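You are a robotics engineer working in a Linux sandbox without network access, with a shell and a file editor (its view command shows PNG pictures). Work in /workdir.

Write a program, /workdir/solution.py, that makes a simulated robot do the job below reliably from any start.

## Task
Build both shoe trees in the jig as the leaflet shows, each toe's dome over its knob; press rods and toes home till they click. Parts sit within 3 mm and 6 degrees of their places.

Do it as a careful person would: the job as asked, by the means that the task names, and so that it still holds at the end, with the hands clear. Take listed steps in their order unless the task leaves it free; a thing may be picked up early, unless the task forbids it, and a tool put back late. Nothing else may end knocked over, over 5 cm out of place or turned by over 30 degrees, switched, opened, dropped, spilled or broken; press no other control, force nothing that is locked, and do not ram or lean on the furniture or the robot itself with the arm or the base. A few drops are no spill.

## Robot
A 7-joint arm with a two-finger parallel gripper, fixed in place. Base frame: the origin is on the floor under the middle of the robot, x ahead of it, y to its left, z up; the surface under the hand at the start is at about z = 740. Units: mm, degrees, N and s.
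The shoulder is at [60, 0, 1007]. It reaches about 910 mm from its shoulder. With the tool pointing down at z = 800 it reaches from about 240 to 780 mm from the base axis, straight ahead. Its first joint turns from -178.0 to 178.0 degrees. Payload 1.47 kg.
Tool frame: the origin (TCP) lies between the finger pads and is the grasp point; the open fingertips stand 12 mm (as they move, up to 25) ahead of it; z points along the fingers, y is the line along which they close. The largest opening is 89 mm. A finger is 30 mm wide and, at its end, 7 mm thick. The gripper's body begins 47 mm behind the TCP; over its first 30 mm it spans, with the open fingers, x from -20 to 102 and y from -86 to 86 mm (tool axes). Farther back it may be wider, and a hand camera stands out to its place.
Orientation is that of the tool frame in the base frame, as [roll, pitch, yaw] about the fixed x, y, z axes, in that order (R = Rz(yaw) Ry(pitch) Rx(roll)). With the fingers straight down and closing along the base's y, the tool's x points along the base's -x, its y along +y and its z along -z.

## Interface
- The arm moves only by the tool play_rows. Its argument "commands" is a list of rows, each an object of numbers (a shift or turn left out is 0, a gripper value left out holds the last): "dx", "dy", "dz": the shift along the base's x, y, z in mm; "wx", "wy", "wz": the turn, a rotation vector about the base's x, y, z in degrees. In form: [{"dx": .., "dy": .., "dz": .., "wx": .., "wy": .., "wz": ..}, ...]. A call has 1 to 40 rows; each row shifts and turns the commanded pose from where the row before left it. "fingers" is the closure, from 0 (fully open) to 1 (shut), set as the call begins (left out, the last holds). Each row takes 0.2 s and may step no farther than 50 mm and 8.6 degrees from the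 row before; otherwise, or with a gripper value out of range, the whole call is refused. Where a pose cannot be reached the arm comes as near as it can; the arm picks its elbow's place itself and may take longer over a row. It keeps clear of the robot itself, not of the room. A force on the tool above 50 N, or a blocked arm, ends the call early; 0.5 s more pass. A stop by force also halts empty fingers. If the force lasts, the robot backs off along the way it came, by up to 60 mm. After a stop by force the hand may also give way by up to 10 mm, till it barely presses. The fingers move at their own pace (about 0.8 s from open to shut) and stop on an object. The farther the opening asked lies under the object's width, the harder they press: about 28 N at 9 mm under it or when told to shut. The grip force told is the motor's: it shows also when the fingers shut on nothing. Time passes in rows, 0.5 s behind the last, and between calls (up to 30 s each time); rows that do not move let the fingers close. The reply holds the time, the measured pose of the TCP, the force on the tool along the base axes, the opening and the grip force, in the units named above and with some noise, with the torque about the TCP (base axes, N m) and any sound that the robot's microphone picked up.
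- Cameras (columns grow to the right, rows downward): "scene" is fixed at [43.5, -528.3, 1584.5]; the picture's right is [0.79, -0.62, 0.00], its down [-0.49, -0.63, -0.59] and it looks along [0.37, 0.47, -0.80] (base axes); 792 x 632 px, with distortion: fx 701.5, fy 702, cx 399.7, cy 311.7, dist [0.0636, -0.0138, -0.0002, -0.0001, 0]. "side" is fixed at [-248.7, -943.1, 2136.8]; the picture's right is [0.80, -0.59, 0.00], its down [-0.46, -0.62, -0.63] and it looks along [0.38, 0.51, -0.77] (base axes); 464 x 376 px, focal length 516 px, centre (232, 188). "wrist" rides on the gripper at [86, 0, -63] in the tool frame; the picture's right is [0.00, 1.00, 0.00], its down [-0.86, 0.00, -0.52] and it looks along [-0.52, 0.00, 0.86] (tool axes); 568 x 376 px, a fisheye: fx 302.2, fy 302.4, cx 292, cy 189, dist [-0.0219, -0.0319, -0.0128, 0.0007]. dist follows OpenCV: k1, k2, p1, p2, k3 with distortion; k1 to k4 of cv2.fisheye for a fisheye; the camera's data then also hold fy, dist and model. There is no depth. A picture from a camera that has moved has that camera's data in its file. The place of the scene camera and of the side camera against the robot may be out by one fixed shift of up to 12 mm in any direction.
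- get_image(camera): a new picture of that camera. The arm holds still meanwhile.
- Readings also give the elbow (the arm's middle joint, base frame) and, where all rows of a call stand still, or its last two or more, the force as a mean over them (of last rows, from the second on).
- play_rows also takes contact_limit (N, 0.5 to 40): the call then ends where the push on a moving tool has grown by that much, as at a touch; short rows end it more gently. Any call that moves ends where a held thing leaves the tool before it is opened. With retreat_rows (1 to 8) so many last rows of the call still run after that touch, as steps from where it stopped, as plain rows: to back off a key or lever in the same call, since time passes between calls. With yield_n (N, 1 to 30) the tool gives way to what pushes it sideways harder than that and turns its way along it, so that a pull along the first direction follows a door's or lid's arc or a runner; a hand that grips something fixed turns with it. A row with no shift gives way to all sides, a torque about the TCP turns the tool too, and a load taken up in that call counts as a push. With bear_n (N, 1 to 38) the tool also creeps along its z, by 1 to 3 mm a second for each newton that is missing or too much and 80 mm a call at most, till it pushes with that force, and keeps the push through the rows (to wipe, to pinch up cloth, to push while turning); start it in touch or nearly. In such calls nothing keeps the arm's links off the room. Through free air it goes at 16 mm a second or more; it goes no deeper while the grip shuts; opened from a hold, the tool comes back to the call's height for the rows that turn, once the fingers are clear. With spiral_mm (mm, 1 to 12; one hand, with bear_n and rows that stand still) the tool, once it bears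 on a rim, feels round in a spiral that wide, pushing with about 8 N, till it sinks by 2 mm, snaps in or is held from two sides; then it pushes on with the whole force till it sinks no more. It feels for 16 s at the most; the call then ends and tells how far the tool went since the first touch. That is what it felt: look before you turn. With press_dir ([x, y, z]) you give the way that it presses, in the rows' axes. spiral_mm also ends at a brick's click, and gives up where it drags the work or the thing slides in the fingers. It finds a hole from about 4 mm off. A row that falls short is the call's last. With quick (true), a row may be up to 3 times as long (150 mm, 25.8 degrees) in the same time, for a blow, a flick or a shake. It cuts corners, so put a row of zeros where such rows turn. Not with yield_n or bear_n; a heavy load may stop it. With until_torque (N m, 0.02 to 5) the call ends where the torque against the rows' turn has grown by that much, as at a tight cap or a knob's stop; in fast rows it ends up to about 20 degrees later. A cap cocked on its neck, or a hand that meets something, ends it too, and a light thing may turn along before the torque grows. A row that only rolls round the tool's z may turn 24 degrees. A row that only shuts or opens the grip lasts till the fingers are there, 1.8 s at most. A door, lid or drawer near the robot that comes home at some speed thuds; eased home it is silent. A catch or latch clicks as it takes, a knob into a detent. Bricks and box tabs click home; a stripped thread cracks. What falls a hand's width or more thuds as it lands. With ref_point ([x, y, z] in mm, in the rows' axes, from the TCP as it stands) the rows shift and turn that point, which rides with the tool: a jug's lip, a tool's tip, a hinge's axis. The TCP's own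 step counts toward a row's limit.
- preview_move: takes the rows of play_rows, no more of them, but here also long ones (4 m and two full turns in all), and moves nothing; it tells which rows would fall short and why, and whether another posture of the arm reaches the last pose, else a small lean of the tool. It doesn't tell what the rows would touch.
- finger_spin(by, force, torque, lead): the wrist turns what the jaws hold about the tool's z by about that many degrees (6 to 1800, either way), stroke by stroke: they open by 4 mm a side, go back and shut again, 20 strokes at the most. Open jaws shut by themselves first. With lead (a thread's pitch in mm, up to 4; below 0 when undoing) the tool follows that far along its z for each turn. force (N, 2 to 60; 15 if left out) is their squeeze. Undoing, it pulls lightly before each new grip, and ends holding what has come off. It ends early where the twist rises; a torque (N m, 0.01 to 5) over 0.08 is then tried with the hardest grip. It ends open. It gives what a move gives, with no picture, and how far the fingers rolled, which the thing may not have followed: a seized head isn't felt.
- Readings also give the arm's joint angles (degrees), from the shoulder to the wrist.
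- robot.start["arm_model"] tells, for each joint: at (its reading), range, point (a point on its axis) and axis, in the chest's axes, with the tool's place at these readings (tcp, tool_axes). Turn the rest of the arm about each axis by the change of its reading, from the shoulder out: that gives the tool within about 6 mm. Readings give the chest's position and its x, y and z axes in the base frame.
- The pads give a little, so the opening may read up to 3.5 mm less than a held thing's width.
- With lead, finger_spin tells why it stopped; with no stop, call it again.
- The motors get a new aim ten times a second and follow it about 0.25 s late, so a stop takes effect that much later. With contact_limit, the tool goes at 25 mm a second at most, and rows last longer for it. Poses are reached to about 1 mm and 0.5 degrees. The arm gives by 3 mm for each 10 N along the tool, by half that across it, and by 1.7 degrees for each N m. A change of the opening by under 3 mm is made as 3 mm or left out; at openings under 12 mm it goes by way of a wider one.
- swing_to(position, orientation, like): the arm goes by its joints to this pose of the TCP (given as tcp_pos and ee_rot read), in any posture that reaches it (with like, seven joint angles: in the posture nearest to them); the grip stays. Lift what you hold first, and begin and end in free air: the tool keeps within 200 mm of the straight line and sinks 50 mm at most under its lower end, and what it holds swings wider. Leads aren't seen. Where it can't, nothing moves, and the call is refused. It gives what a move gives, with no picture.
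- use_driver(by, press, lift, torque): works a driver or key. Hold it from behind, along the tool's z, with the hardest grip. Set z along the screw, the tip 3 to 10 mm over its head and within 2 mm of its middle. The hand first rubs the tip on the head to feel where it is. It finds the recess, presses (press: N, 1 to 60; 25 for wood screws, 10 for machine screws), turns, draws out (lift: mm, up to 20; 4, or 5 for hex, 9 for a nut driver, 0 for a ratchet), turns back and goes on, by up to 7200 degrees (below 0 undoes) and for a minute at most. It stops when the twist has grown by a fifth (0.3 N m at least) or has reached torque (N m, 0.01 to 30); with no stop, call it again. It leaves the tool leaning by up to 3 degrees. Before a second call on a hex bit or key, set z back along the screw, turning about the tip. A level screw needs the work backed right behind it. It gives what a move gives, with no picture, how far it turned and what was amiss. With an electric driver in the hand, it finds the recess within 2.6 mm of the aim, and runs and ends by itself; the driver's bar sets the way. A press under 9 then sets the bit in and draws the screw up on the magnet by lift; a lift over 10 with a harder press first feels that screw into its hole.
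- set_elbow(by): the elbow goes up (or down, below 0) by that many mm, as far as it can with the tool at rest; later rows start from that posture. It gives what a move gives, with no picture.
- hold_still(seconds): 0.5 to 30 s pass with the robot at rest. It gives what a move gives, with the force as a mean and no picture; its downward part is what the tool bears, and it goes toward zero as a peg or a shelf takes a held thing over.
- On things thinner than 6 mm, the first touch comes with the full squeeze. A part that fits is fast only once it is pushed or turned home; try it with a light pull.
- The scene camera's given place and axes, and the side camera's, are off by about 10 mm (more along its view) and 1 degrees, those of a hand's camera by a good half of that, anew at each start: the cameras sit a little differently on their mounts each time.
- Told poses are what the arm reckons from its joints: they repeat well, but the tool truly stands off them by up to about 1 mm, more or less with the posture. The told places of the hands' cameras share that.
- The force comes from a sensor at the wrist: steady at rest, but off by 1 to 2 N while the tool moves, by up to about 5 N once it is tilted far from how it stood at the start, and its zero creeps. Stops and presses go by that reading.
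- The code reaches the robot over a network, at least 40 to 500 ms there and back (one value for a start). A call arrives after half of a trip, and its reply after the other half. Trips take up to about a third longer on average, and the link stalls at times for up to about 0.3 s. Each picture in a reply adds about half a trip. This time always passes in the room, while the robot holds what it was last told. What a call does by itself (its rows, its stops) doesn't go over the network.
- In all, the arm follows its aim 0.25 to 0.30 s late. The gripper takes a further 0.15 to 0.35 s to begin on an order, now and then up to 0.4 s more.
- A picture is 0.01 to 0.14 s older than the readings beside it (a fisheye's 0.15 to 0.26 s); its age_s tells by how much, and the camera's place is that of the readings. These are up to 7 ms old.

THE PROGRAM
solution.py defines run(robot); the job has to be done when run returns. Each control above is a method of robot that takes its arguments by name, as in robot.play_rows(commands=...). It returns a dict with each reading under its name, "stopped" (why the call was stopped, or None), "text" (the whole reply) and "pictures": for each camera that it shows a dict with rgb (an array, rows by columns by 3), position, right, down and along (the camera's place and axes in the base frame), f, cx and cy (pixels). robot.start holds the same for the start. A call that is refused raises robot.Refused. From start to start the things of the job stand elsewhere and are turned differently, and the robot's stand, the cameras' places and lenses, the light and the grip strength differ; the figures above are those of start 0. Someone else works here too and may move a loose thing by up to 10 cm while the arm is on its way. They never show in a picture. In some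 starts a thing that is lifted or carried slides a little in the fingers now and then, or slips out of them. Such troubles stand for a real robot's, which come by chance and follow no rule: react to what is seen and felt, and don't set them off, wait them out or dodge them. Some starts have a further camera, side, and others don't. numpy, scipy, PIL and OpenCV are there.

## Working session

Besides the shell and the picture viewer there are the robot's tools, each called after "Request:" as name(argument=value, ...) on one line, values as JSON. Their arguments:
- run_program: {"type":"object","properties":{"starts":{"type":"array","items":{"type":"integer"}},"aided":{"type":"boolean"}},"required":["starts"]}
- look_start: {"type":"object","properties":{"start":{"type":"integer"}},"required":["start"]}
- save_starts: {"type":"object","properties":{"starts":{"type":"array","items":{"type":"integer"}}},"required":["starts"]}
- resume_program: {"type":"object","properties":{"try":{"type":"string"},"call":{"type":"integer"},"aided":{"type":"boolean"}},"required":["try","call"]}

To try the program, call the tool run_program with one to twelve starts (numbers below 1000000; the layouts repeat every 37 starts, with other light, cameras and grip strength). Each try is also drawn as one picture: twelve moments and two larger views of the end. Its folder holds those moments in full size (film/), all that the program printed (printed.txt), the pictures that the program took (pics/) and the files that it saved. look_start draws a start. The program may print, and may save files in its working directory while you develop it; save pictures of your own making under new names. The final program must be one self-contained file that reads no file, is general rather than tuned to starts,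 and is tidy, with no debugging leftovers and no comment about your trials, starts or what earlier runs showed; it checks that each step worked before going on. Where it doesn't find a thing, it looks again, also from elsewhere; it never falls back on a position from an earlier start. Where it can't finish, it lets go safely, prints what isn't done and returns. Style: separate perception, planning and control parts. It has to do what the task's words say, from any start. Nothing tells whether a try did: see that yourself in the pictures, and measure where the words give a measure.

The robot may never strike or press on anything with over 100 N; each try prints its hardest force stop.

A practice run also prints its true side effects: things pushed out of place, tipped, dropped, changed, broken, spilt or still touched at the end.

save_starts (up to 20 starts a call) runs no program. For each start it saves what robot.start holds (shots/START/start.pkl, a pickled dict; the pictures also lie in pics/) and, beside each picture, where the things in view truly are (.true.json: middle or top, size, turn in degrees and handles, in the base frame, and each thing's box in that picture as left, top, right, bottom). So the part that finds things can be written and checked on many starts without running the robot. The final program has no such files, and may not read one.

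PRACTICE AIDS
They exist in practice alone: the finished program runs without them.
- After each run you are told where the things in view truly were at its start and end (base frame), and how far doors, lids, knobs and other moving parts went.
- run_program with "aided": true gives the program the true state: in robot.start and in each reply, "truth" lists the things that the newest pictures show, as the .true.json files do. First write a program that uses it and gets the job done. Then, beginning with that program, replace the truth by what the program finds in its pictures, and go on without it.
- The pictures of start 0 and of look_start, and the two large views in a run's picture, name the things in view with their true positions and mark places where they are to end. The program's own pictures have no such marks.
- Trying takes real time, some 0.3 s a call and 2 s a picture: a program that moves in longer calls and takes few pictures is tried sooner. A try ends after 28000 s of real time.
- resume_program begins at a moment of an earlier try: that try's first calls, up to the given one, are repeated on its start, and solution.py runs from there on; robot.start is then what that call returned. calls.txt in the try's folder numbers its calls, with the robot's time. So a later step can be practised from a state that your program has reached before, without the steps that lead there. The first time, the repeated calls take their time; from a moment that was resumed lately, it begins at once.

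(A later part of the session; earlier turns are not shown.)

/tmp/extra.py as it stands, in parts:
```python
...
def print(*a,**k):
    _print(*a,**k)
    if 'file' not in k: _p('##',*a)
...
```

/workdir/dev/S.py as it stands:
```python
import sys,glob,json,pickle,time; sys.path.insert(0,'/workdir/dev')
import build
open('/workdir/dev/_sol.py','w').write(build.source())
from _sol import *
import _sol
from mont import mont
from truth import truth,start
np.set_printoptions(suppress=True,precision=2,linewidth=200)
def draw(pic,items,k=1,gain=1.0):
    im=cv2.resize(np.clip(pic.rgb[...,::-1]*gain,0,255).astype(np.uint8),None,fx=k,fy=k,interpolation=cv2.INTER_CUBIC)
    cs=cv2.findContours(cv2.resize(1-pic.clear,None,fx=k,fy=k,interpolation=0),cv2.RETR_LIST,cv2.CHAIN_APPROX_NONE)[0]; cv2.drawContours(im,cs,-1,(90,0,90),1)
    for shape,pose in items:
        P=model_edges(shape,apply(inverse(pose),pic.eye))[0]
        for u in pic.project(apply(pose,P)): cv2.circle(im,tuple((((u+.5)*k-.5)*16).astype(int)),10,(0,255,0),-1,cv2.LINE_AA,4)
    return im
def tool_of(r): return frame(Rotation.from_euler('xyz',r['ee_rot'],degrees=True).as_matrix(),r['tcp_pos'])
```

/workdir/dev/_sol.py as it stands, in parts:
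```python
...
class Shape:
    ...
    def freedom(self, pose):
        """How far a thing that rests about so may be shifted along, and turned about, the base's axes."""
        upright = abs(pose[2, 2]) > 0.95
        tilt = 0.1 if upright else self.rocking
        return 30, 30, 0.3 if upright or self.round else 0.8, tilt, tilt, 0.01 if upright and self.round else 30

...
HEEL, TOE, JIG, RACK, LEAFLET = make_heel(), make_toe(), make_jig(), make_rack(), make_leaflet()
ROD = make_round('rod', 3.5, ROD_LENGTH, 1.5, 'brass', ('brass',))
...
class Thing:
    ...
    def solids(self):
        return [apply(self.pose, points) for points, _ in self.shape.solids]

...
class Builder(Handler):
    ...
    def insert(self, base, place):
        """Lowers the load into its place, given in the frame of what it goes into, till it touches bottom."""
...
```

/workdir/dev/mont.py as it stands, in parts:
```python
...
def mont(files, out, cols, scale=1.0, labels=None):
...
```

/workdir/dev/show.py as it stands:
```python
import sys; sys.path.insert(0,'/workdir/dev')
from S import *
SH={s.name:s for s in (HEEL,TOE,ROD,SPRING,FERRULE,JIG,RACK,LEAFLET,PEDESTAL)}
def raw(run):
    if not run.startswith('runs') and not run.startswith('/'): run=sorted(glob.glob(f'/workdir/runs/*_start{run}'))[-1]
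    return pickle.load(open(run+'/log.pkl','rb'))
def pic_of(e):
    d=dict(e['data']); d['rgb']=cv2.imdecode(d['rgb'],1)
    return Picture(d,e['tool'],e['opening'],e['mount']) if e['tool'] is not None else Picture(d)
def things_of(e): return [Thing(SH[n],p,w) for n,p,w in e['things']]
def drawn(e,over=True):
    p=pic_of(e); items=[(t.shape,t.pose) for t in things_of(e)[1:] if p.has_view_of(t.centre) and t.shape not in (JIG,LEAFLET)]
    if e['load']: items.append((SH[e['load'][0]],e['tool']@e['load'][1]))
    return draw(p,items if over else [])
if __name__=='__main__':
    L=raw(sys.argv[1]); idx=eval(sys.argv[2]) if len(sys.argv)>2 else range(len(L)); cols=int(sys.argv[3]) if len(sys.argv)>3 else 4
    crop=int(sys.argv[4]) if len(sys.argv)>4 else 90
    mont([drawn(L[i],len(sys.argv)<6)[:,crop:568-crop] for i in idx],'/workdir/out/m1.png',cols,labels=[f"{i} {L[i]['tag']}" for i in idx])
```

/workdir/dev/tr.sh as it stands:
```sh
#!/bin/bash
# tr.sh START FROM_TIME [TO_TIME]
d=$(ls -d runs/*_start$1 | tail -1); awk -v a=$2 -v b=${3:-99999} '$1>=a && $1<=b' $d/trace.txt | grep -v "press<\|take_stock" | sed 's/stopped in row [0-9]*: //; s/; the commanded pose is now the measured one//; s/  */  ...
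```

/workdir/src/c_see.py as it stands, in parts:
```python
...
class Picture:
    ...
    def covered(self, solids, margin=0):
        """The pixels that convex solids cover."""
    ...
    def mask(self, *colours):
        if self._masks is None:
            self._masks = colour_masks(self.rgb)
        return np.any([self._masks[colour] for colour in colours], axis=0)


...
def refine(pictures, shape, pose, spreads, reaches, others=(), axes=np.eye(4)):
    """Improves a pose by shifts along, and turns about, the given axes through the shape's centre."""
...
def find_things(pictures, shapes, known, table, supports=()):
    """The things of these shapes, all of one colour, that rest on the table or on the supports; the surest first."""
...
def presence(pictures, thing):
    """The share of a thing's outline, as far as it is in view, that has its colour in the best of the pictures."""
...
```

Request:
run_program(starts=[73,74,76,84,85,86], aided=true)

```text
start 73: the program ran to its end; ended at 1213 s after 509 calls; force stops 0; side effects: none; picture: runs/029_start73/film.png
truly, at the start (base frame, mm): heel block middle [177.0, 312.0, 775.0], turned 121.0 degrees; coil spring middle [607.0, 198.0, 790.0], turned 131.0 degrees; spring ferrule middle [393.0, 119.0, 746.0], turned 174.0 degrees; coil spring middle [634.0, 168.0, 790.0], turned 131.0 degrees; spring ferrule middle [565.0, 363.0, 746.0], turned -131.0 degrees; heel block middle [139.0, 541.0, 775.0], turned -167.0 degrees; coil spring middle [660.0, 138.0, 790.0], turned 131.0 degrees; spring ferrule middle [623.0, 301.0, 746.0], turned 98.0 degrees; coil spring middle [686.0, 107.0, 790.0], turned 131.0 degrees; spring ferrule middle [409.0, 167.0, 746.0], turned -131.0 degrees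; brass rod middle [643.0, 229.0, 799.0], turned 131.0 degrees; brass rod middle [670.0, 199.0, 799.0], turned 131.0 degrees; toe block middle [398.0, 548.0, 755.0], turned 92.0 degrees; brass rod middle [696.0, 169.0, 799.0], turned 131.0 degrees; brass rod middle [722.0, 139.0, 799.0], turned 131.0 degrees; toe block middle [265.0, 657.0, 755.0], turned 127.0 degrees
truly, at the end (base frame, mm): heel block middle [435.0, 259.0, 791.0], turned -45.0 degrees; coil spring middle [346.0, 361.0, 848.0], turned 13.0 degrees; spring ferrule middle [345.0, 361.0, 877.0], turned -35.0 degrees; coil spring middle [326.0, 381.0, 848.0], turned 25.0 degrees; spring ferrule middle [431.0, 276.0, 877.0], turned 95.0 degrees; heel block middle [329.0, 364.0, 791.0], turned -45.0 degrees; coil spring middle [431.0, 276.0, 848.0], turned 0.0 degrees; spring ferrule middle [326.0, 381.0, 877.0], turned -67.0 degrees; coil spring middle [453.0, 256.0, 848.0], turned -14.0 degrees; spring ferrule middle [453.0, 256.0, 877.0], turned 37.0 degrees; brass rod middle [346.0, 361.0, 855.0], turned 30.0 degrees; brass rod middle [452.0, 256.0, 855.0], turned 150.0 degrees; toe block middle [440.0, 264.0, 946.0], turned -45.0 degrees; brass rod middle [432.0, 276.0, 855.0], turned -179.0 degrees; brass rod middle [326.0, 381.0, 855.0], turned 1.0 degrees; toe block middle [334.0, 369.0, 946.0], turned -45.0 degrees
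Trouble with a ferrule: it slipped in the fingers.
Trouble with a toe: it slipped in the fingers.
Both shoe trees are built.

start 74: the program ran to its end; ended at 1082 s after 530 calls; force stops 0; side effects: none; picture: runs/029_start74/film.png
truly, at the start (base frame, mm): heel block middle [326.0, -65.0, 775.0], turned -164.0 degrees; coil spring middle [399.0, -242.0, 790.0], turned 91.0 degrees; spring ferrule middle [324.0, -139.0, 746.0], turned -2.0 degrees; coil spring middle [399.0, -282.0, 790.0], turned 91.0 degrees; spring ferrule middle [329.0, -376.0, 746.0], turned -7.0 degrees; heel block middle [409.0, 327.0, 775.0], turned -110.0 degrees; coil spring middle [400.0, -322.0, 790.0], turned 91.0 degrees; spring ferrule middle [371.0, -450.0, 746.0], turned -52.0 degrees; coil spring middle [401.0, -362.0, 790.0], turned 91.0 degrees; spring ferrule middle [616.0, -246.0, 746.0], turned -108.0 degrees; brass rod middle [447.0, -241.0, 799.0], turned 91.0 degrees; brass rod middle [447.0, -281.0, 799.0], turned 91.0 degrees; toe block middle [429.0, 182.0, 755.0], turned -146.0 degrees; brass rod middle [448.0, -321.0, 799.0], turned 91.0 degrees; brass rod middle [449.0, -361.0, 799.0], turned 91.0 degrees; toe block middle [608.0, 294.0, 755.0], turned 131.0 degrees
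truly, at the end (base frame, mm): heel block middle [441.0, 25.0, 791.0], turned -88.0 degrees; coil spring middle [450.0, -111.0, 848.0], turned -79.0 degrees; spring ferrule middle [450.0, 39.0, 877.0], turned -66.0 degrees; coil spring middle [449.0, 39.0, 848.0], turned -25.0 degrees; spring ferrule middle [451.0, -139.0, 877.0], turned -112.0 degrees; heel block middle [441.0, -125.0, 791.0], turned -90.0 degrees; coil spring middle [451.0, 11.0, 848.0], turned 144.0 degrees; spring ferrule middle [451.0, 10.0, 877.0], turned 53.0 degrees; coil spring middle [451.0, -140.0, 848.0], turned -60.0 degrees; spring ferrule middle [451.0, -112.0, 877.0], turned -109.0 degrees; brass rod middle [450.0, 39.0, 855.0], turned 91.0 degrees; brass rod middle [451.0, -139.0, 855.0], turned -60.0 degrees; toe block middle [448.0, -125.0, 946.0], turned -90.0 degrees; brass rod middle [450.0, -111.0, 855.0], turned -45.0 degrees; brass rod middle [451.0, 11.0, 855.0], turned 124.0 degrees; toe block middle [448.0, 25.0, 946.0], turned -87.0 degrees
Trouble with a rod: it slipped in the fingers.
Trouble with a rod: it is not where it was.
Both shoe trees are built.

start 76: the program ran to its end; ended at 1108 s after 534 calls; force stops 0; side effects: none; picture: runs/029_start76/film.png
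truly, at the start (base frame, mm): heel block middle [130.0, 403.0, 775.0], turned 52.0 degrees; coil spring middle [609.0, 330.0, 790.0], turned 99.0 degrees; spring ferrule middle [216.0, 390.0, 746.0], turned -168.0 degrees; coil spring middle [616.0, 291.0, 790.0], turned 99.0 degrees; spring ferrule middle [508.0, 195.0, 746.0], turned -22.0 degrees; heel block middle [130.0, 539.0, 775.0], turned 150.0 degrees; coil spring middle [622.0, 251.0, 790.0], turned 99.0 degrees; spring ferrule middle [289.0, 359.0, 746.0], turned 166.0 degrees; coil spring middle [629.0, 212.0, 790.0], turned 99.0 degrees; spring ferrule middle [421.0, 151.0, 746.0], turned 66.0 degrees; brass rod middle [657.0, 338.0, 799.0], turned 99.0 degrees; brass rod middle [663.0, 298.0, 799.0], turned 99.0 degrees; toe block middle [324.0, 602.0, 755.0], turned -87.0 degrees; brass rod middle [670.0, 259.0, 799.0], turned 99.0 degrees; brass rod middle [676.0, 219.0, 799.0], turned 99.0 degrees; toe block middle [95.0, 685.0, 755.0], turned 9.0 degrees
truly, at the end (base frame, mm): heel block middle [400.0, 365.0, 791.0], turned -44.0 degrees; coil spring middle [396.0, 381.0, 848.0], turned -59.0 degrees; spring ferrule middle [291.0, 487.0, 877.0], turned -102.0 degrees; coil spring middle [311.0, 467.0, 848.0], turned -15.0 degrees; spring ferrule middle [311.0, 468.0, 877.0], turned -142.0 degrees; heel block middle [295.0, 471.0, 791.0], turned -45.0 degrees; coil spring middle [291.0, 487.0, 848.0], turned -13.0 degrees; spring ferrule middle [396.0, 381.0, 877.0], turned -179.0 degrees; coil spring middle [416.0, 363.0, 848.0], turned 122.0 degrees; spring ferrule middle [417.0, 363.0, 877.0], turned -96.0 degrees; brass rod middle [291.0, 487.0, 855.0], turned -120.0 degrees; brass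 rod middle [417.0, 362.0, 855.0], turned -74.0 degrees; toe block middle [299.0, 476.0, 946.0], turned -45.0 degrees; brass rod middle [396.0, 381.0, 855.0], turned 151.0 degrees; brass rod middle [311.0, 467.0, 855.0], turned -30.0 degrees; toe block middle [405.0, 370.0, 946.0], turned -43.0 degrees
Trouble with a heel: it is not where it was.
Trouble with a toe: it slipped in the fingers.
Both shoe trees are built.

start 84: the program ran to its end; ended at 868 s after 443 calls; force stops 0; side effects: none; picture: runs/029_start84/film.png
truly, at the start (base frame, mm): heel block middle [619.0, 440.0, 775.0], turned -23.0 degrees; coil spring middle [567.0, 77.0, 790.0], turned 169.0 degrees; spring ferrule middle [404.0, 304.0, 746.0], turned 32.0 degrees; coil spring middle [606.0, 69.0, 790.0], turned 169.0 degrees; spring ferrule middle [733.0, 297.0, 746.0], turned 77.0 degrees; heel block middle [324.0, 442.0, 775.0], turned 123.0 degrees; coil spring middle [645.0, 62.0, 790.0], turned 169.0 degrees; spring ferrule middle [778.0, 188.0, 746.0], turned -76.0 degrees; coil spring middle [684.0, 54.0, 790.0], turned 169.0 degrees; spring ferrule middle [726.0, -16.0, 746.0], turned -40.0 degrees; brass rod middle [576.0, 124.0, 799.0], turned 169.0 degrees; brass rod middle [616.0, 117.0, 799.0], turned 169.0 degrees; toe block middle [178.0, 528.0, 755.0], turned -114.0 degrees; brass rod middle [655.0, 109.0, 799.0], turned 169.0 degrees; brass rod middle [694.0, 101.0, 799.0], turned 169.0 degrees; toe block middle [383.0, 604.0, 755.0], turned -1.0 degrees
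truly, at the end (base frame, mm): heel block middle [541.0, 294.0, 791.0], turned -47.0 degrees; coil spring middle [539.0, 311.0, 848.0], turned 59.0 degrees; spring ferrule middle [557.0, 290.0, 877.0], turned 16.0 degrees; coil spring middle [557.0, 291.0, 848.0], turned -31.0 degrees; heel block middle [436.0, 400.0, 791.0], turned -43.0 degrees; coil spring middle [432.0, 416.0, 848.0], turned 31.0 degrees; coil spring middle [452.0, 397.0, 848.0], turned -4.0 degrees; brass rod middle [558.0, 290.0, 855.0], turned -180.0 degrees; brass rod middle [432.0, 416.0, 855.0], turned 46.0 degrees; toe block middle [440.0, 405.0, 946.0], turned -43.0 degrees; brass rod middle [538.0, 311.0, 855.0], turned 41.0 degrees; brass rod middle [452.0, 397.0, 855.0], turned 76.0 degrees; toe block middle [546.0, 299.0, 946.0], turned -47.0 degrees; shoe tree jig middle [495.0, 354.0, 765.0], turned -45.0 degrees
Both shoe trees are built.

start 85: the program ran to its end; ended at 868 s after 434 calls; force stops 0; side effects: none; picture: runs/029_start85/film.png
truly, at the start (base frame, mm): heel block middle [313.0, 381.0, 775.0], turned -129.0 degrees; coil spring middle [430.0, -353.0, 790.0], turned 119.0 degrees; spring ferrule middle [334.0, -89.0, 746.0], turned -53.0 degrees; coil spring middle [450.0, -388.0, 790.0], turned 119.0 degrees; spring ferrule middle [337.0, -400.0, 746.0], turned 43.0 degrees; heel block middle [601.0, 76.0, 775.0], turned 165.0 degrees; coil spring middle [469.0, -423.0, 790.0], turned 119.0 degrees; spring ferrule middle [281.0, -187.0, 746.0], turned 23.0 degrees; coil spring middle [489.0, -458.0, 790.0], turned 119.0 degrees; spring ferrule middle [355.0, -190.0, 746.0], turned -164.0 degrees; brass rod middle [472.0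, -330.0, 799.0], turned 119.0 degrees; brass rod middle [492.0, -365.0, 799.0], turned 119.0 degrees; toe block middle [409.0, 161.0, 755.0], turned 38.0 degrees; brass rod middle [511.0, -400.0, 799.0], turned 119.0 degrees; brass rod middle [531.0, -435.0, 799.0], turned 119.0 degrees; toe block middle [444.0, 349.0, 755.0], turned 162.0 degrees
truly, at the end (base frame, mm): heel block middle [441.0, -24.0, 791.0], turned -90.0 degrees; coil spring middle [450.0, -161.0, 848.0], turned 105.0 degrees; spring ferrule middle [450.0, -10.0, 877.0], turned -173.0 degrees; coil spring middle [450.0, -10.0, 848.0], turned -164.0 degrees; spring ferrule middle [450.0, -188.0, 877.0], turned 152.0 degrees; heel block middle [441.0, -175.0, 791.0], turned -89.0 degrees; coil spring middle [450.0, -38.0, 848.0], turned 113.0 degrees; spring ferrule middle [450.0, -39.0, 877.0], turned 128.0 degrees; coil spring middle [451.0, -189.0, 848.0], turned 90.0 degrees; spring ferrule middle [450.0, -161.0, 877.0], turned -103.0 degrees; brass rod middle [450.0, -189.0, 855.0], turned -60.0 degrees; brass rod middle [450.0, -10.0, 855.0], turned -12.0 degrees; toe block middle [448.0, -24.0, 946.0], turned -87.0 degrees; brass rod middle [450.0, -38.0, 855.0], turned 178.0 degrees; brass rod middle [450.0, -161.0, 855.0], turned 1.0 degrees; toe block middle [448.0, -175.0, 946.0], turned -88.0 degrees
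Trouble with a heel: it slipped in the fingers.
Both shoe trees are built.

start 86: the program ran to its end; ended at 943 s after 459 calls; force stops 0; side effects: none; picture: runs/029_start86/film.png
truly, at the start (base frame, mm): heel block middle [263.0, 679.0, 775.0], turned 176.0 degrees; coil spring middle [550.0, 274.0, 790.0], turned 131.0 degrees; spring ferrule middle [493.0, 525.0, 746.0], turned -7.0 degrees; coil spring middle [576.0, 244.0, 790.0], turned 131.0 degrees; spring ferrule middle [396.0, 186.0, 746.0], turned -66.0 degrees; heel block middle [220.0, 344.0, 775.0], turned -5.0 degrees; coil spring middle [602.0, 214.0, 790.0], turned 131.0 degrees; spring ferrule middle [587.0, 140.0, 746.0], turned -178.0 degrees; coil spring middle [629.0, 184.0, 790.0], turned 131.0 degrees; spring ferrule middle [737.0, 189.0, 746.0], turned -25.0 degrees; brass rod middle [586.0, 306.0, 799.0], turned 131.0 degrees; brass rod middle [612.0, 275.0, 799.0], turned 131.0 degrees; toe block middle [-20.0, 693.0, 755.0], turned -53.0 degrees; brass rod middle [638.0, 245.0, 799.0], turned 131.0 degrees; brass rod middle [665.0, 215.0, 799.0], turned 131.0 degrees; toe block middle [115.0, 538.0, 755.0], turned 117.0 degrees
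truly, at the end (base frame, mm): heel block middle [294.0, 471.0, 791.0], turned -46.0 degrees; coil spring middle [291.0, 488.0, 848.0], turned -180.0 degrees; spring ferrule middle [417.0, 362.0, 877.0], turned -108.0 degrees; coil spring middle [310.0, 468.0, 848.0], turned -49.0 degrees; spring ferrule middle [311.0, 467.0, 877.0], turned -50.0 degrees; heel block middle [400.0, 365.0, 791.0], turned -46.0 degrees; coil spring middle [398.0, 382.0, 848.0], turned -179.0 degrees; spring ferrule middle [398.0, 382.0, 877.0], turned 62.0 degrees; coil spring middle [417.0, 362.0, 848.0], turned -167.0 degrees; spring ferrule middle [291.0, 488.0, 877.0], turned 33.0 degrees; brass rod middle [310.0, 467.0, 855.0], turned -64.0 degrees; brass rod middle [416.0, 361.0, 855.0], turned -60.0 degrees; toe block middle [299.0, 475.0, 946.0], turned -46.0 degrees; brass rod middle [397.0, 382.0, 855.0], turned -1.0 degrees; brass rod middle [291.0, 487.0, 855.0], turned 0.0 degrees; toe block middle [405.0, 370.0, 946.0], turned -46.0 degrees
Both shoe trees are built.
```

```bash
cd /workdir && sed -i 's/(7 if n==.heel. else 4)/(9.5 if n=="heel" else 4)/' dev/audit.py && python3 dev/audit.py 73 74 76 84 85 86 2>&1 | cut -c1-170
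```

```text
73 insert looks 16 put_downs 4
   #74 t=710 ferrule true [586. 301. 747.] tilt 90 vs built in d=192 views<views_of<find_mi
   #96 t=934 toe true [345. 634. 803.] tilt 0 vs loose d=98 views<views_of<find_mi
   698 ## Trouble with a ferrule: it slipped in the fingers.
   921 ## Trouble with a toe: it slipped in the fingers.
74 insert looks 16 put_downs 2
   #23 t=157 rod true [ 452. -164.  811.] tilt 3 vs built in d=50 stands<recover<build_i
   #50 t=296 rod true [ 510. -168.  758.] tilt 106 vs racked d=106 inspect<insert<build_i
   152 ## Trouble with a rod: it slipped in the fingers.
   232    swing False [-55. -43.  13. 138.  39.  85. -94.]
   415 ## Trouble with a rod: it is not where it was.
76 insert looks 16 put_downs 4
   #11 t=59 heel true [207. 424. 775.] tilt 0 vs loose d=84 approach<fetch<build_i
   #105 t=867 toe true [300. 578. 771.] tilt 91 vs built in d=292 views<views_of<find_mi
   #112 t=933 toe true [304. 594. 763.] tilt 92 vs built in d=307 views<views_of<find_mi
   #119 t=994 toe true [275. 631. 763.] tilt 92 vs built in d=345 views<views_of<find_mi
   59 ## Trouble with a heel: it is not where it was.
   857 ## Trouble with a toe: it slipped in the fingers.
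   887 drag toe [300.9 578.6 772.2]
   950 drag toe [305.1 594.1 763.5]
84 insert looks 17 put_downs 2
   #11 t=57 heel true [619. 440. 775.] tilt 0 vs loose d=10 approach<fetch<build_i
   #11 t=57 spring true [567.  77. 790.] tilt 0 vs racked d=11 approach<fetch<build_i
   #11 t=57 spring true [606.  69. 790.] tilt 0 vs racked d=10 approach<fetch<build_i
   #11 t=57 spring true [645.  62. 790.] tilt 0 vs racked d=8 approach<fetch<build_i
   #11 t=57 spring true [684.  54. 790.] tilt 0 vs racked d=7 approach<fetch<build_i
   #11 t=57 rod true [576. 124. 799.] tilt 0 vs racked d=8 approach<fetch<build_i
   #11 t=57 rod true [616. 117. 799.] tilt 0 vs racked d=7 approach<fetch<build_i
   #11 t=57 rod true [655. 109. 799.] tilt 0 vs racked d=7 approach<fetch<build_i
85 insert looks 16 put_downs 2
   #13 t=84 heel true [315. 246. 764.] tilt 83 vs loose d=336 views<views_of<find_mi
   1    swing False [  65.  -14.  -30.  103.   -7.   90. -144.]
   74 ## Trouble with a heel: it slipped in the fingers.
86 insert looks 18 put_downs 3
```

View /workdir/runs/029_start84/film.png

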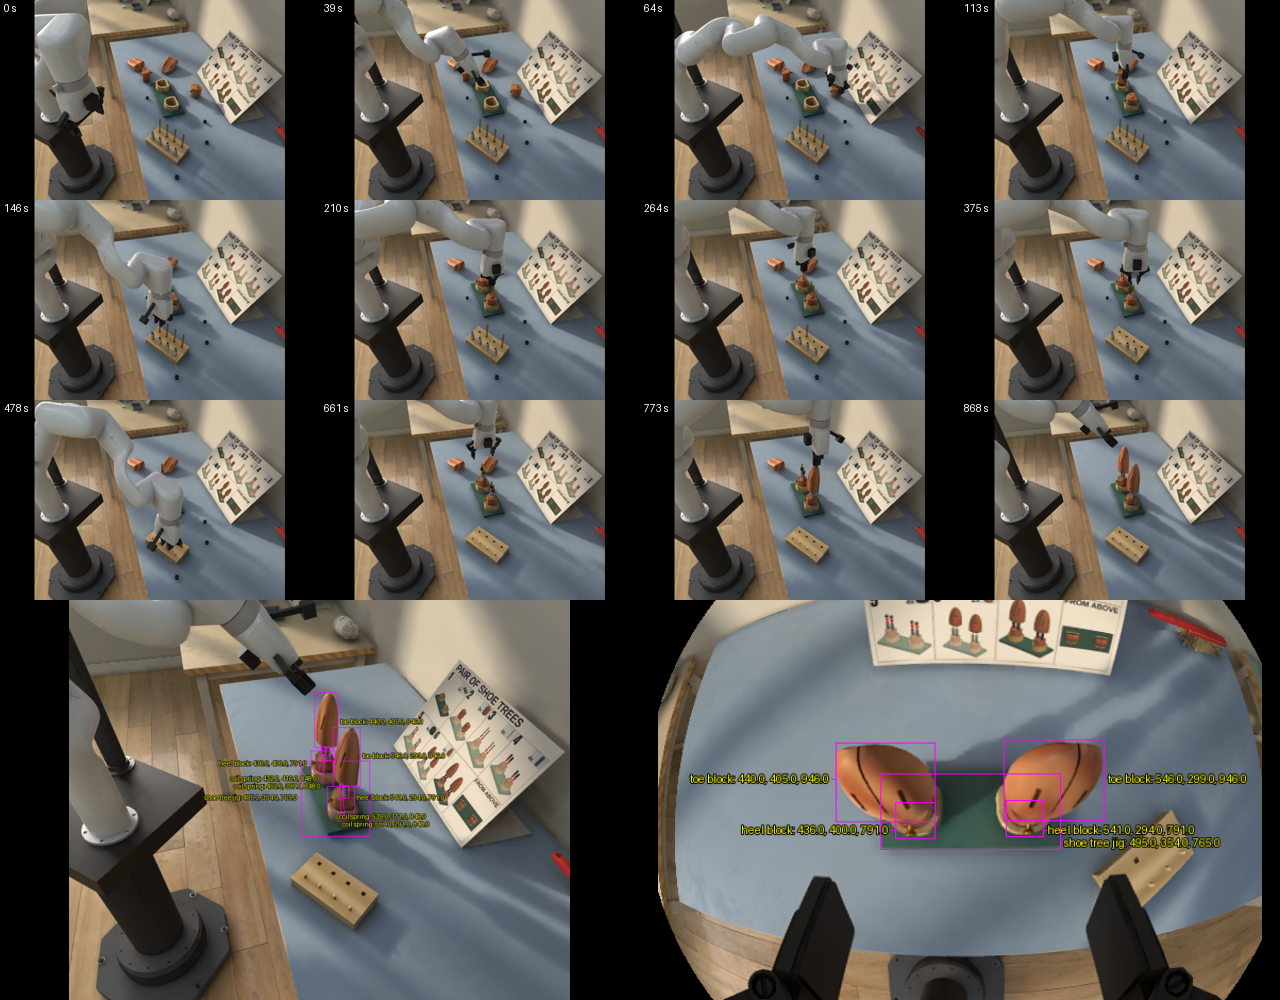

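```bash
cd /workdir && W=160 dev/tr.sh 74 150 240 | grep -v "confirm<search" | head -50; echo; W=160 dev/tr.sh 74 400 470 | grep -v "confirm<search" | head -30; echo; W=160 dev/tr.sh 84 0 70 | head -50
```

```text
152 travel<insert [ 450.7 -148.1 962.8] F [ 0.3 0. -0.3] w 0.0 the held thing left the tool thud 
152 !travel it slipped in the fingers [ 451.4 -139.6 944.3] [-0. 0. -1.]
152 ## Trouble with a rod: it slipped in the fingers.
180 #28 confirm<is_seen rod [0. 0. 0. 0. 0. 0. 0.] 0.0 0
180 #28 confirm<is_seen rod [0. 0. 0. 0. 0. 0. 0.] 0.0 0
180 #28 confirm<is_seen rod [0. 0. 0. 0. 0. 0. 0.] 0.0 0
180 explain rod [ 441.4 -175.9 794.5] [0. 0. 1.] 0.41
180 explain rod [ 453.1 -163.1 809.9] [-0. -0. 1.] 0.6
196 #31 confirm<is_seen rod [0. 0. 0. 0. 0. 0. 0.] 0.0 0
196 #31 confirm<is_seen rod [0. 0. 0. 0. 0. 0. 0.] 0.0 0
196 #31 confirm<is_seen rod [0. 0. 0. 0. 0. 0. 0.] 0.0 0
196 explain rod [220.1 59.5 743.5] [0. 1. 0.] 0.4
196 #31 confirm<is_seen rod [0. 0. 0. 0. 0. 0. 0.] 0.0 0
196 #31 confirm<is_seen rod [0. 0. 0. 0. 0. 0. 0.] 0.0 0
196 #31 confirm<is_seen rod [0. 0. 0. 0. 0. 0. 0.] 0.0 0
196 explain rod [ 441.4 -175.9 794.5] [0. 0. 1.] 0.41
196 explain rod [ 453.1 -163.1 809.9] [-0. -0. 1.] 0.6
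196 #31 confirm<is_seen rod [0. 0. 0. 0. 0. 0. 0.] 0.0 0
196 #31 confirm<is_seen rod [0. 0. 0. 0. 0. 0. 0.] 0.0 0
196 #31 confirm<is_seen rod [0. 0. 0. 0. 0. 0. 0.] 0.0 0
196 explain rod [ 441.4 -175.9 794.5] [0. 0. 1.] 0.41
196 explain rod [ 453.1 -163.1 809.9] [-0. -0. 1.] 0.6
217 #36 confirm<is_seen rod [0. 0. 0. 0. 0. 0. 0.] 0.0 0
217 #36 confirm<is_seen rod [0. 0. 0. 0. 0. 0. 0.] 0.0 0
217 #36 confirm<is_seen rod [0. 0. 0. 0. 0. 0. 0.] 0.0 0
217 #36 confirm<is_seen rod [0. 0. 0. 0. 0. 0. 0.] 0.0 0
217 #36 confirm<is_seen rod [0. 0. 0. 0. 0. 0. 0.] 0.0 0
217 #36 confirm<is_seen rod [0. 0. 0. 0. 0. 0. 0.] 0.0 0
217 #36 confirm<is_seen rod [0. 0. 0. 0. 0. 0. 0.] 0.0 0
217 #36 confirm<is_seen rod [0. 0. 0. 0. 0. 0. 0.] 0.0 0
217 #36 confirm<is_seen rod [0. 0. 0. 0. 0. 0. 0.] 0.0 0
232 swing False [-55. -43. 13. 138. 39. 85. -94.]
240 #41 confirm<is_seen rod [0. 0. 0. 0. 0. 0. 0.] 0.0 0
240 #41 confirm<is_seen rod [0. 0. 0. 0. 0. 0. 0.] 0.0 0
240 #41 confirm<is_seen rod [0. 0. 0. 0. 0. 0. 0.] 0.0 0
240 explain rod [ 452.4 -162.9 809.9] [-0. -0. 1.] 0.64
240 #41 confirm<is_seen rod [0. 0. 0. 0. 0. 0. 0.] 0.0 0
240 #41 confirm<is_seen rod [0. 0. 0. 0. 0. 0. 0.] 0.0 0
240 #41 confirm<is_seen rod [0. 0. 0. 0. 0. 0. 0.] 0.0 0
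240 explain rod [ 452.4 -162.9 809.9] [-0. -0. 1.] 0.64
240 #41 confirm<is_seen rod [0. 0. 0. 0. 0. 0. 0.] 0.0 0
240 #41 confirm<is_seen rod [0. 0. 0. 0. 0. 0. 0.] 0.0 0
240 #41 confirm<is_seen rod [0. 0. 0. 0. 0. 0. 0.] 0.0 0
240 explain rod [ 452.4 -162.9 809.9] [-0. -0. 1.] 0.64

402 feel<insert [450. 11. 907.6] F [ 0.1 -0.2 0.7] w 6.8 TOUCH 
402 inserted [ 0.3 -0.7 0.8] w 6.8 tilt 0.1
410 #61 confirm<is_seen rod [ 0.6 -0.3 -0.7 0.1 -0. -0. -0.4] 0.96 67
410 approach rod [ 446.5 -241.5 798.7] cost 0.3 final True w 7 z [-0. 0. -1.]
415 #62 confirm<approach rack [ 0.3 -1.2 -0.1 0. 0. 0. -0.2] 1.0 151
415 #62 confirm<approach rod [-0.2 0.3 0. -0. -0. -0. 0.1] 0.08 70
415 ## Trouble with a rod: it is not where it was.
429 explain rod [ 549.9 -161.5 746.8] [-0. 1. -0.2] 0.35
429 explain rod [ 510.8 -168.6 757.7] [-0. 1. -0.3] 0.59
429 explain rod [224.1 -6.1 744.5] [-0. 1. -0.1] 0.37
429 explain rod [223.5 24.6 743.5] [ 0. 1. -0.] 0.35
429 explain rod [ 510.8 -168.6 757.8] [-0. 1. -0.3] 0.79
451 explain rod [ 533.5 -164.3 750.8] [-0.1 1. -0.3] 0.42
451 explain rod [ 510.9 -168.6 757.8] [-0. 1. -0.3] 0.55
451 explain rod [ 510.9 -168.6 757.8] [-0. 1. -0.3] 0.56
451 explain rod [ 510.9 -168.6 757.8] [-0. 1. -0.3] 0.78
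451 approach rod [ 510.9 -168.6 757.8] cost 6.6 final True w 7 z [-0.3 0.2 -0.9]
462 #68 confirm<approach rod [-0.4 0.1 -0.1 0. -0. 0.1 -0.3] 0.9 103
469 #69 confirm<take rod [-0.2 -0.1 -0.1 0. -0. -0.1 -0.3] 0.92 147

20 cal [ 1.1 1.5 4.7 -0.9 -0.3 0.6] 0.92
20 explain rack [626.6 83. 756.9] [-0. -0.1 1. ] 0.7
20 explain heel [312.5 434.1 774.9] [-0. -0. 1.] 0.84
20 explain toe [376.2 600. 754.1] [ 0.1 -1. -0.2] 0.95
20 explain toe [170.6 523.7 755.8] [ 0.1 -1. -0.2] 0.95
20 explain heel [617.6 442.2 770.3] [0. 0. 1.] 0.81
20 explain ferrule [772.3 182.6 746. ] [ 0. -0. 1.] 0.77
20 explain ferrule [229.6 537.9 746. ] [-0. -0. 1.] 0.36
20 explain ferrule [727.4 292. 746. ] [-0. -0. 1.] 0.64
20 explain ferrule [719.5 -20.8 746. ] [0. 0. 1.] 0.86
20 explain ferrule [397.3 299.9 746. ] [-0. -0. 1.] 0.91
20 explain ferrule [637.4 420.4 746. ] [-0. -0. 1.] 0.34
20 explain ferrule [727.3 292.1 746. ] [-0. -0. 1.] 0.73
20 explain ferrule [402.6 545.2 746. ] [0. 0. 1.] 0.32
50 cal [ 1.1 -3.2 5.1 -0.4 -0.3 0.6] 0.88
50 #10 confirm<survey rack [ 5.3 6.3 -0.1 0. -0. -0.2 0.1] 0.76 311
50 #10 confirm<survey rack [ 4.2 7.4 -0.2 -0. 0. -0.1 -0. ] 0.78 314
50 #10 confirm<survey toe [ 5.7 6.2 -0.4 -0.4 -0.2 0. 0.2] 0.86 530
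50 #10 confirm<survey toe [ 5.9 6.2 -0.8 0.5 -0.3 0. 0.1] 0.96 357
50 #10 confirm<survey heel [ 5.6 6.7 -0.1 0. -0. 1.1 -0.3] 0.88 597
50 #10 confirm<survey heel [ 5.2 6.6 1.5 0. -0. 2.1 -0.1] 0.81 583
50 #10 confirm<survey heel [ 4.5 5.9 -0.2 -0. 0.1 0.3 -0.1] 0.89 588
50 #10 confirm<survey ferrule [ 6.2 6.2 -0.2 0. 0. 0. -0.4] 0.97 174
50 #10 confirm<survey ferrule [ 5.8 6.5 -0. -0. 0. -0. -0.4] 0.99 20
50 #10 confirm<survey ferrule [ 5.8 6. 0.1 0. 0. 0. -0.3] 0.86 49
50 #10 confirm<survey ferrule [ 5.4 6.8 -0.1 0. -0. 0. -0.5] 0.86 78
50 approach heel [622.7 448.8 771.8] cost 0.8 final True w 54 z [ 0. 0.2 -1. ]
57 #11 confirm<approach heel [-1.5 -1.9 0.3 0. -0. -0.7 0.9] 0.9 158
64 #12 confirm<take heel [ 0.4 -0.6 1. 0.2 -0.5 0.8 1. ] 0.65 207
67 set_opening<grip [622.9 452.2 803.7] F [-0.4 0. 0.2] w 53.4 
68 truth-est(tool) [-6.9 0.2 -3.6] tilt 0 1.0
68 #13 inspect<take heel [ 1.8 -0.2 -2.7 -0.5 0.6 0. -0.3] 0.98 145
68 #13 inspect<take heel [ 1.7 -0.3 -2.7 -0.5 0.5 0. -0.3] 0.98 143
```

```bash
cd /workdir && W=160 dev/tr.sh 76 845 1040 | grep -v "confirm<search" | head -60
```

```text
846 set_opening<grip [261.9 647.4 768.3] F [ 0.3 0. -0.9] w 76.4 
848 truth-est(tool) [-0.9 0.2 -0.4] tilt 103 103.2
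848 #104 inspect<take toe [ 0.2 0.1 -0.3 0.1 -0.4 0.2 0.4] 0.99 256
848 #104 inspect<take toe [ 0.2 0.1 -0.3 0.1 -0.4 0.2 0.4] 0.99 256
848 put_down [257.5 649.7 740. ] [0. 0. 1.] z [ 0.7 0.1 -0.7]
857 travel<put_down [258.4 657.4 846.6] F [-0.1 0.4 -0.5] w 42.9 the held thing left the tool 
857 !travel it slipped in the fingers [247.9 648.2 829. ] [ 0.8 0.1 -0.7]
857 ## Trouble with a toe: it slipped in the fingers.
872 explain toe [302. 574.7 756.9] [-0.2 -1. -0.1] 0.72
887 explain toe [300.9 578.6 772.2] [ 0.4 0.9 -0. ] 0.86
887 drag toe [300.9 578.6 772.2]
897 #111 confirm<drag toe [ 0. 0. -0.4 0.1 -0.2 -0. -0.1] 1.0 487
904 set_opening<drag [304.4 573.3 899.4] F [ 0.4 0.1 -0.4] w 0.0 
917 feel<drag [301.4 559.7 814.2] F [ 0.3 0. -0.4] w 0.0 TOUCH 
937 explain toe [305.3 593.8 763.1] [-0. 1. -0.] 0.98
950 explain toe [305.1 594.1 763.5] [-0. 1. -0.] 0.95
950 drag toe [305.1 594.1 763.5]
960 #118 confirm<drag toe [-0. -0.2 -0.5 0.1 -0. -0. -0. ] 0.99 487
967 set_opening<drag [308.8 589.5 891.5] F [ 0.7 0. -0.4] w 0.0 
979 feel<drag [313.3 582.9 808.8] F [ 0.3 -1.1 2.2] w 0.0 TOUCH 
999 explain toe [276.1 631.2 762.8] [-0. 1. -0.] 0.99
1012 explain toe [275.8 631.5 763.3] [-0. 1. -0.] 0.96
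1012 approach toe [275.8 631.5 763.3] cost 5.4 final False w 77 z [ 0.8 -0.1 -0.6]
1022 #124 confirm<approach toe [ 0. -0.1 0.1 -0.4 0.9 -0.1 -0.1] 1.0 321
1029 #125 confirm<take toe [-0.3 -0.3 0.6 -0.2 -0.1 0. -0.2] 0.97 354
1031 set_opening<grip [281.2 630.2 765.8] F [ 0.3 0.3 -0.7] w 75.1 
1033 truth-est(tool) [-1.3 0.5 -0.2] tilt 92 91.0
1033 #126 inspect<take toe [ 0.4 0.5 -0.7 -0.2 -0.3 -0.4 -0. ] 0.95 298
1033 #126 inspect<take toe [ 0.4 0.5 -0.6 -0.2 -0.3 -0.4 -0. ] 0.96 299
1033 put_down [262.5 649.7 740. ] [ 0. -0. 1.] z [ 0.6 -0.1 -0.8]
```

```bash
cd /workdir && W=160 dev/tr.sh 74 240 300 | grep -v "confirm<search\|0.0 0$" | head -40; python3 dev/show.py 74 "[23,27,28,29,30,31,41,42,43,44,45,46]" 4 120
```

```text
240 explain rod [ 452.4 -162.9 809.9] [-0. -0. 1.] 0.64
240 explain rod [ 452.4 -162.9 809.9] [-0. -0. 1.] 0.64
240 explain rod [ 452.4 -162.9 809.9] [-0. -0. 1.] 0.64
265 #46 confirm<is_seen rod [ 0.1 -0.1 0.1 0. 0.1 -0. 0. ] 0.98 50
265 #46 confirm<is_seen rod [ 0.1 -0. -0. 0. -0. -0. 0.1] 0.99 49
265 #46 confirm<is_seen rod [ 0.1 0. -0. -0. 0.1 0. 0.1] 1.0 20
265 #46 confirm<is_seen rod [ 0.5 -1.8 -0.3 0.1 0.3 0. -0. ] 0.66 102
265 approach rod [ 447.2 -280.7 799.4] cost 0.0 final True w 7 z [-0. 0. -1.]
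276 #47 confirm<approach rack [-0.2 -0.6 -0.1 -0. -0. 0.1 -0.2] 1.0 122
276 #47 confirm<approach rod [-0.3 -0.7 -0. 0. 0. -0. -0.3] 0.97 70
283 #48 confirm<take rod [ 0.1 0.1 -0. -0.1 -0.1 -0. -0.2] 0.97 103
285 set_opening<grip [ 447.1 -281.6 851.3] F [ 0.3 -0.1 0.3] w 6.8 
287 truth-est(tool) [-0.9 0. 0.2] tilt 0 0.1
287 #49 inspect<take rod [-0.1 0.1 -0.1 0.3 0. 0. -0.4] 0.96 72
287 #49 inspect<take rod [-0.1 0.1 -0.1 0.3 0. 0. -0.4] 0.96 72
296 truth-est(tool) [-0.3 -0.2 -0.7] tilt 0 0.5
296 #50 inspect<insert rod [-0. 0.2 -0. -0.1 0.1 0. -0.6] 0.87 71
296 #50 inspect<insert rod [-0. 0.2 -0.1 -0.1 0.1 0. -0.6] 0.89 72
296 #50 confirm<insert heel [ 0.2 0.1 0. -0. 0. -0.1 -0.1] 0.92 92
```

View /workdir/out/m1.png

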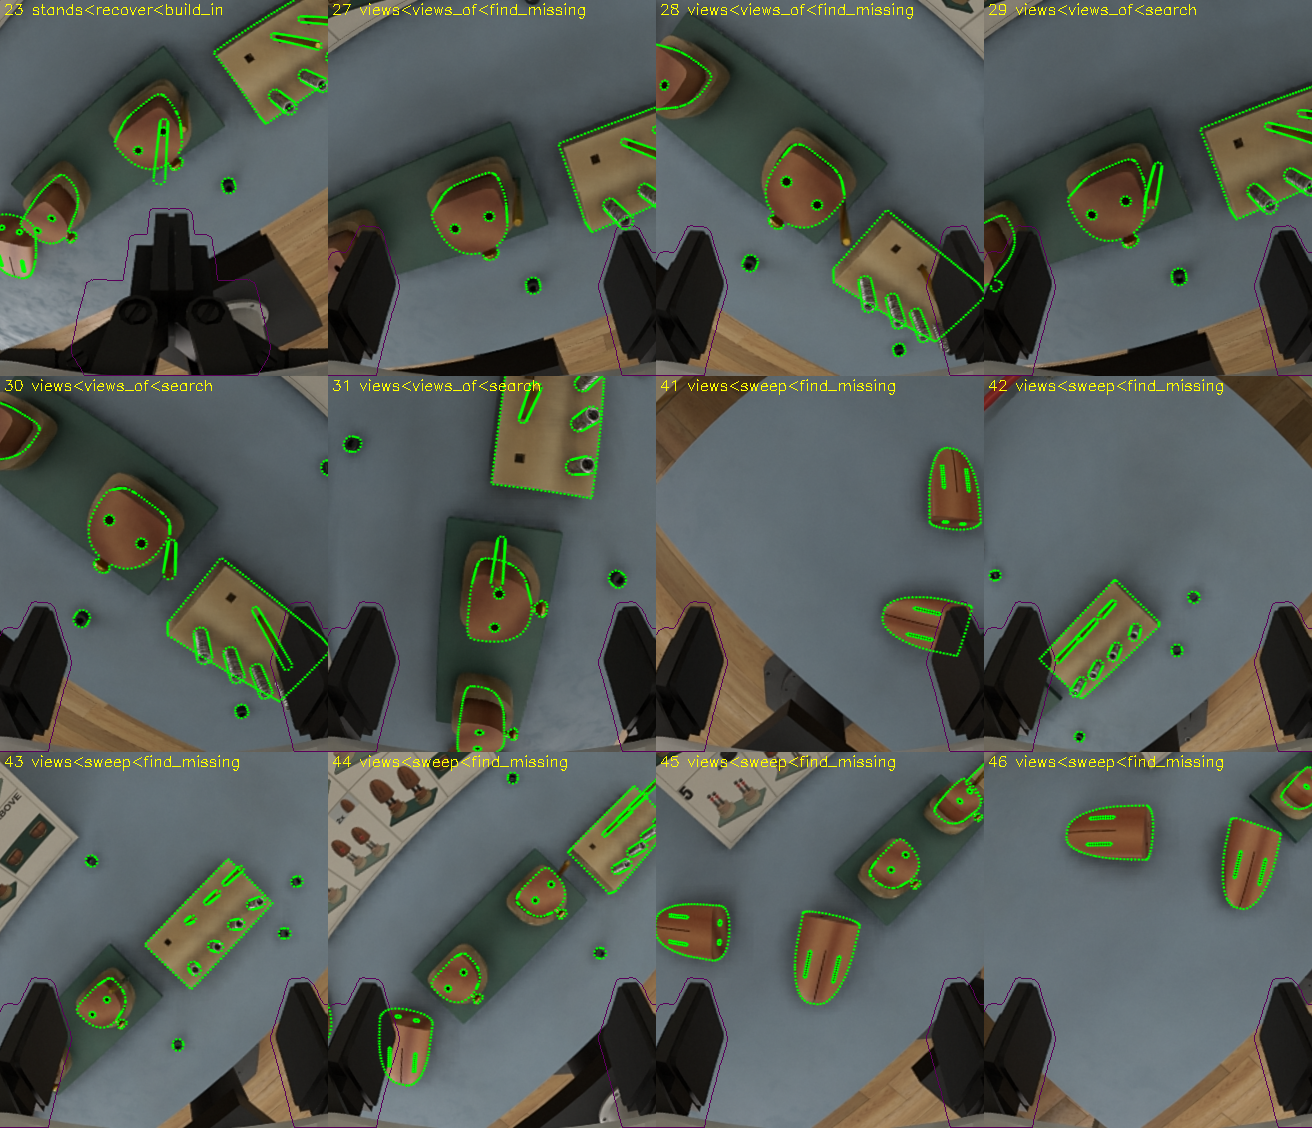

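```bash
cd /workdir && cat > /tmp/t1.py <<'EOF'
import sys; sys.path.insert(0,'/workdir/dev')
from show import *
L=raw('74'); P=[pic_of(L[i]) for i in (29,30,31)]; T=things_of(L[29]); rod=[t for t in T if t.shape is ROD and t.where=='loose'][0]; O=[t for t in T if t is not rod]
print(presence(P,rod))
for sp,re in ((ROD.freedom(rod.pose),(8,4,2)),((1,1,2,.5,.5,.01),(5,3,2)),((3,3,2,3,3,.01),(8,4,2))):
    pose,fit=refine(P,ROD,rod.pose,sp,re,O); print(fit, pose[:3,3],pose[:3,2])
_e=_sol.explain
def ex(*a):
    r=_e(*a); print('ex',r[0].centre,r[1]); return r
_sol.explain=ex
jig=[t for t in T if t.shape is JIG][0]; rack=[t for t in T if t.shape is RACK][0]
print([t.centre for t in find_things(P,[ROD],O[1:],L[29]['table'],[rack,jig])])
mont([np.where((p.mask('brass')&~p.covered([s for t in O[1:] for s in t.solids[t is jig:]],2))[...,None],(0,255,255),p.rgb[...,::-1]).astype(np.uint8)[:,120:-120] for p in P],'/workdir/out/m1.png',3)
EOF
python3 /tmp/t1.py
```

```text
0.47694016438749665
Fit(values=array([-0.75, -0.18, -0.02,  0.06,  0.01, -0.  , -0.47]), support=0.7222593794968594, edges=166, sought=231) [ 452.36 -163.25  809.9 ] [0.03 0.04 1.  ]
Fit(values=array([-0.73, -0.14, -2.8 ,  0.73, -0.46, -0.  , -0.46]), support=0.8016591567049197, edges=171, sought=214) [ 452.38 -163.21  807.12] [0.02 0.03 1.  ]
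Fit(values=array([-0.67, -0.08, -2.71,  0.93, -0.65, -0.  , -0.45]), support=0.7994616138231875, edges=171, sought=214) [ 452.44 -163.15  807.22] [0.02 0.03 1.  ]Traceback (most recent call last):
  File "/tmp/t1.py", line 7, in <module>
    _e=_sol.explain
       ^^^^
NameError: name '_sol' is not defined
```

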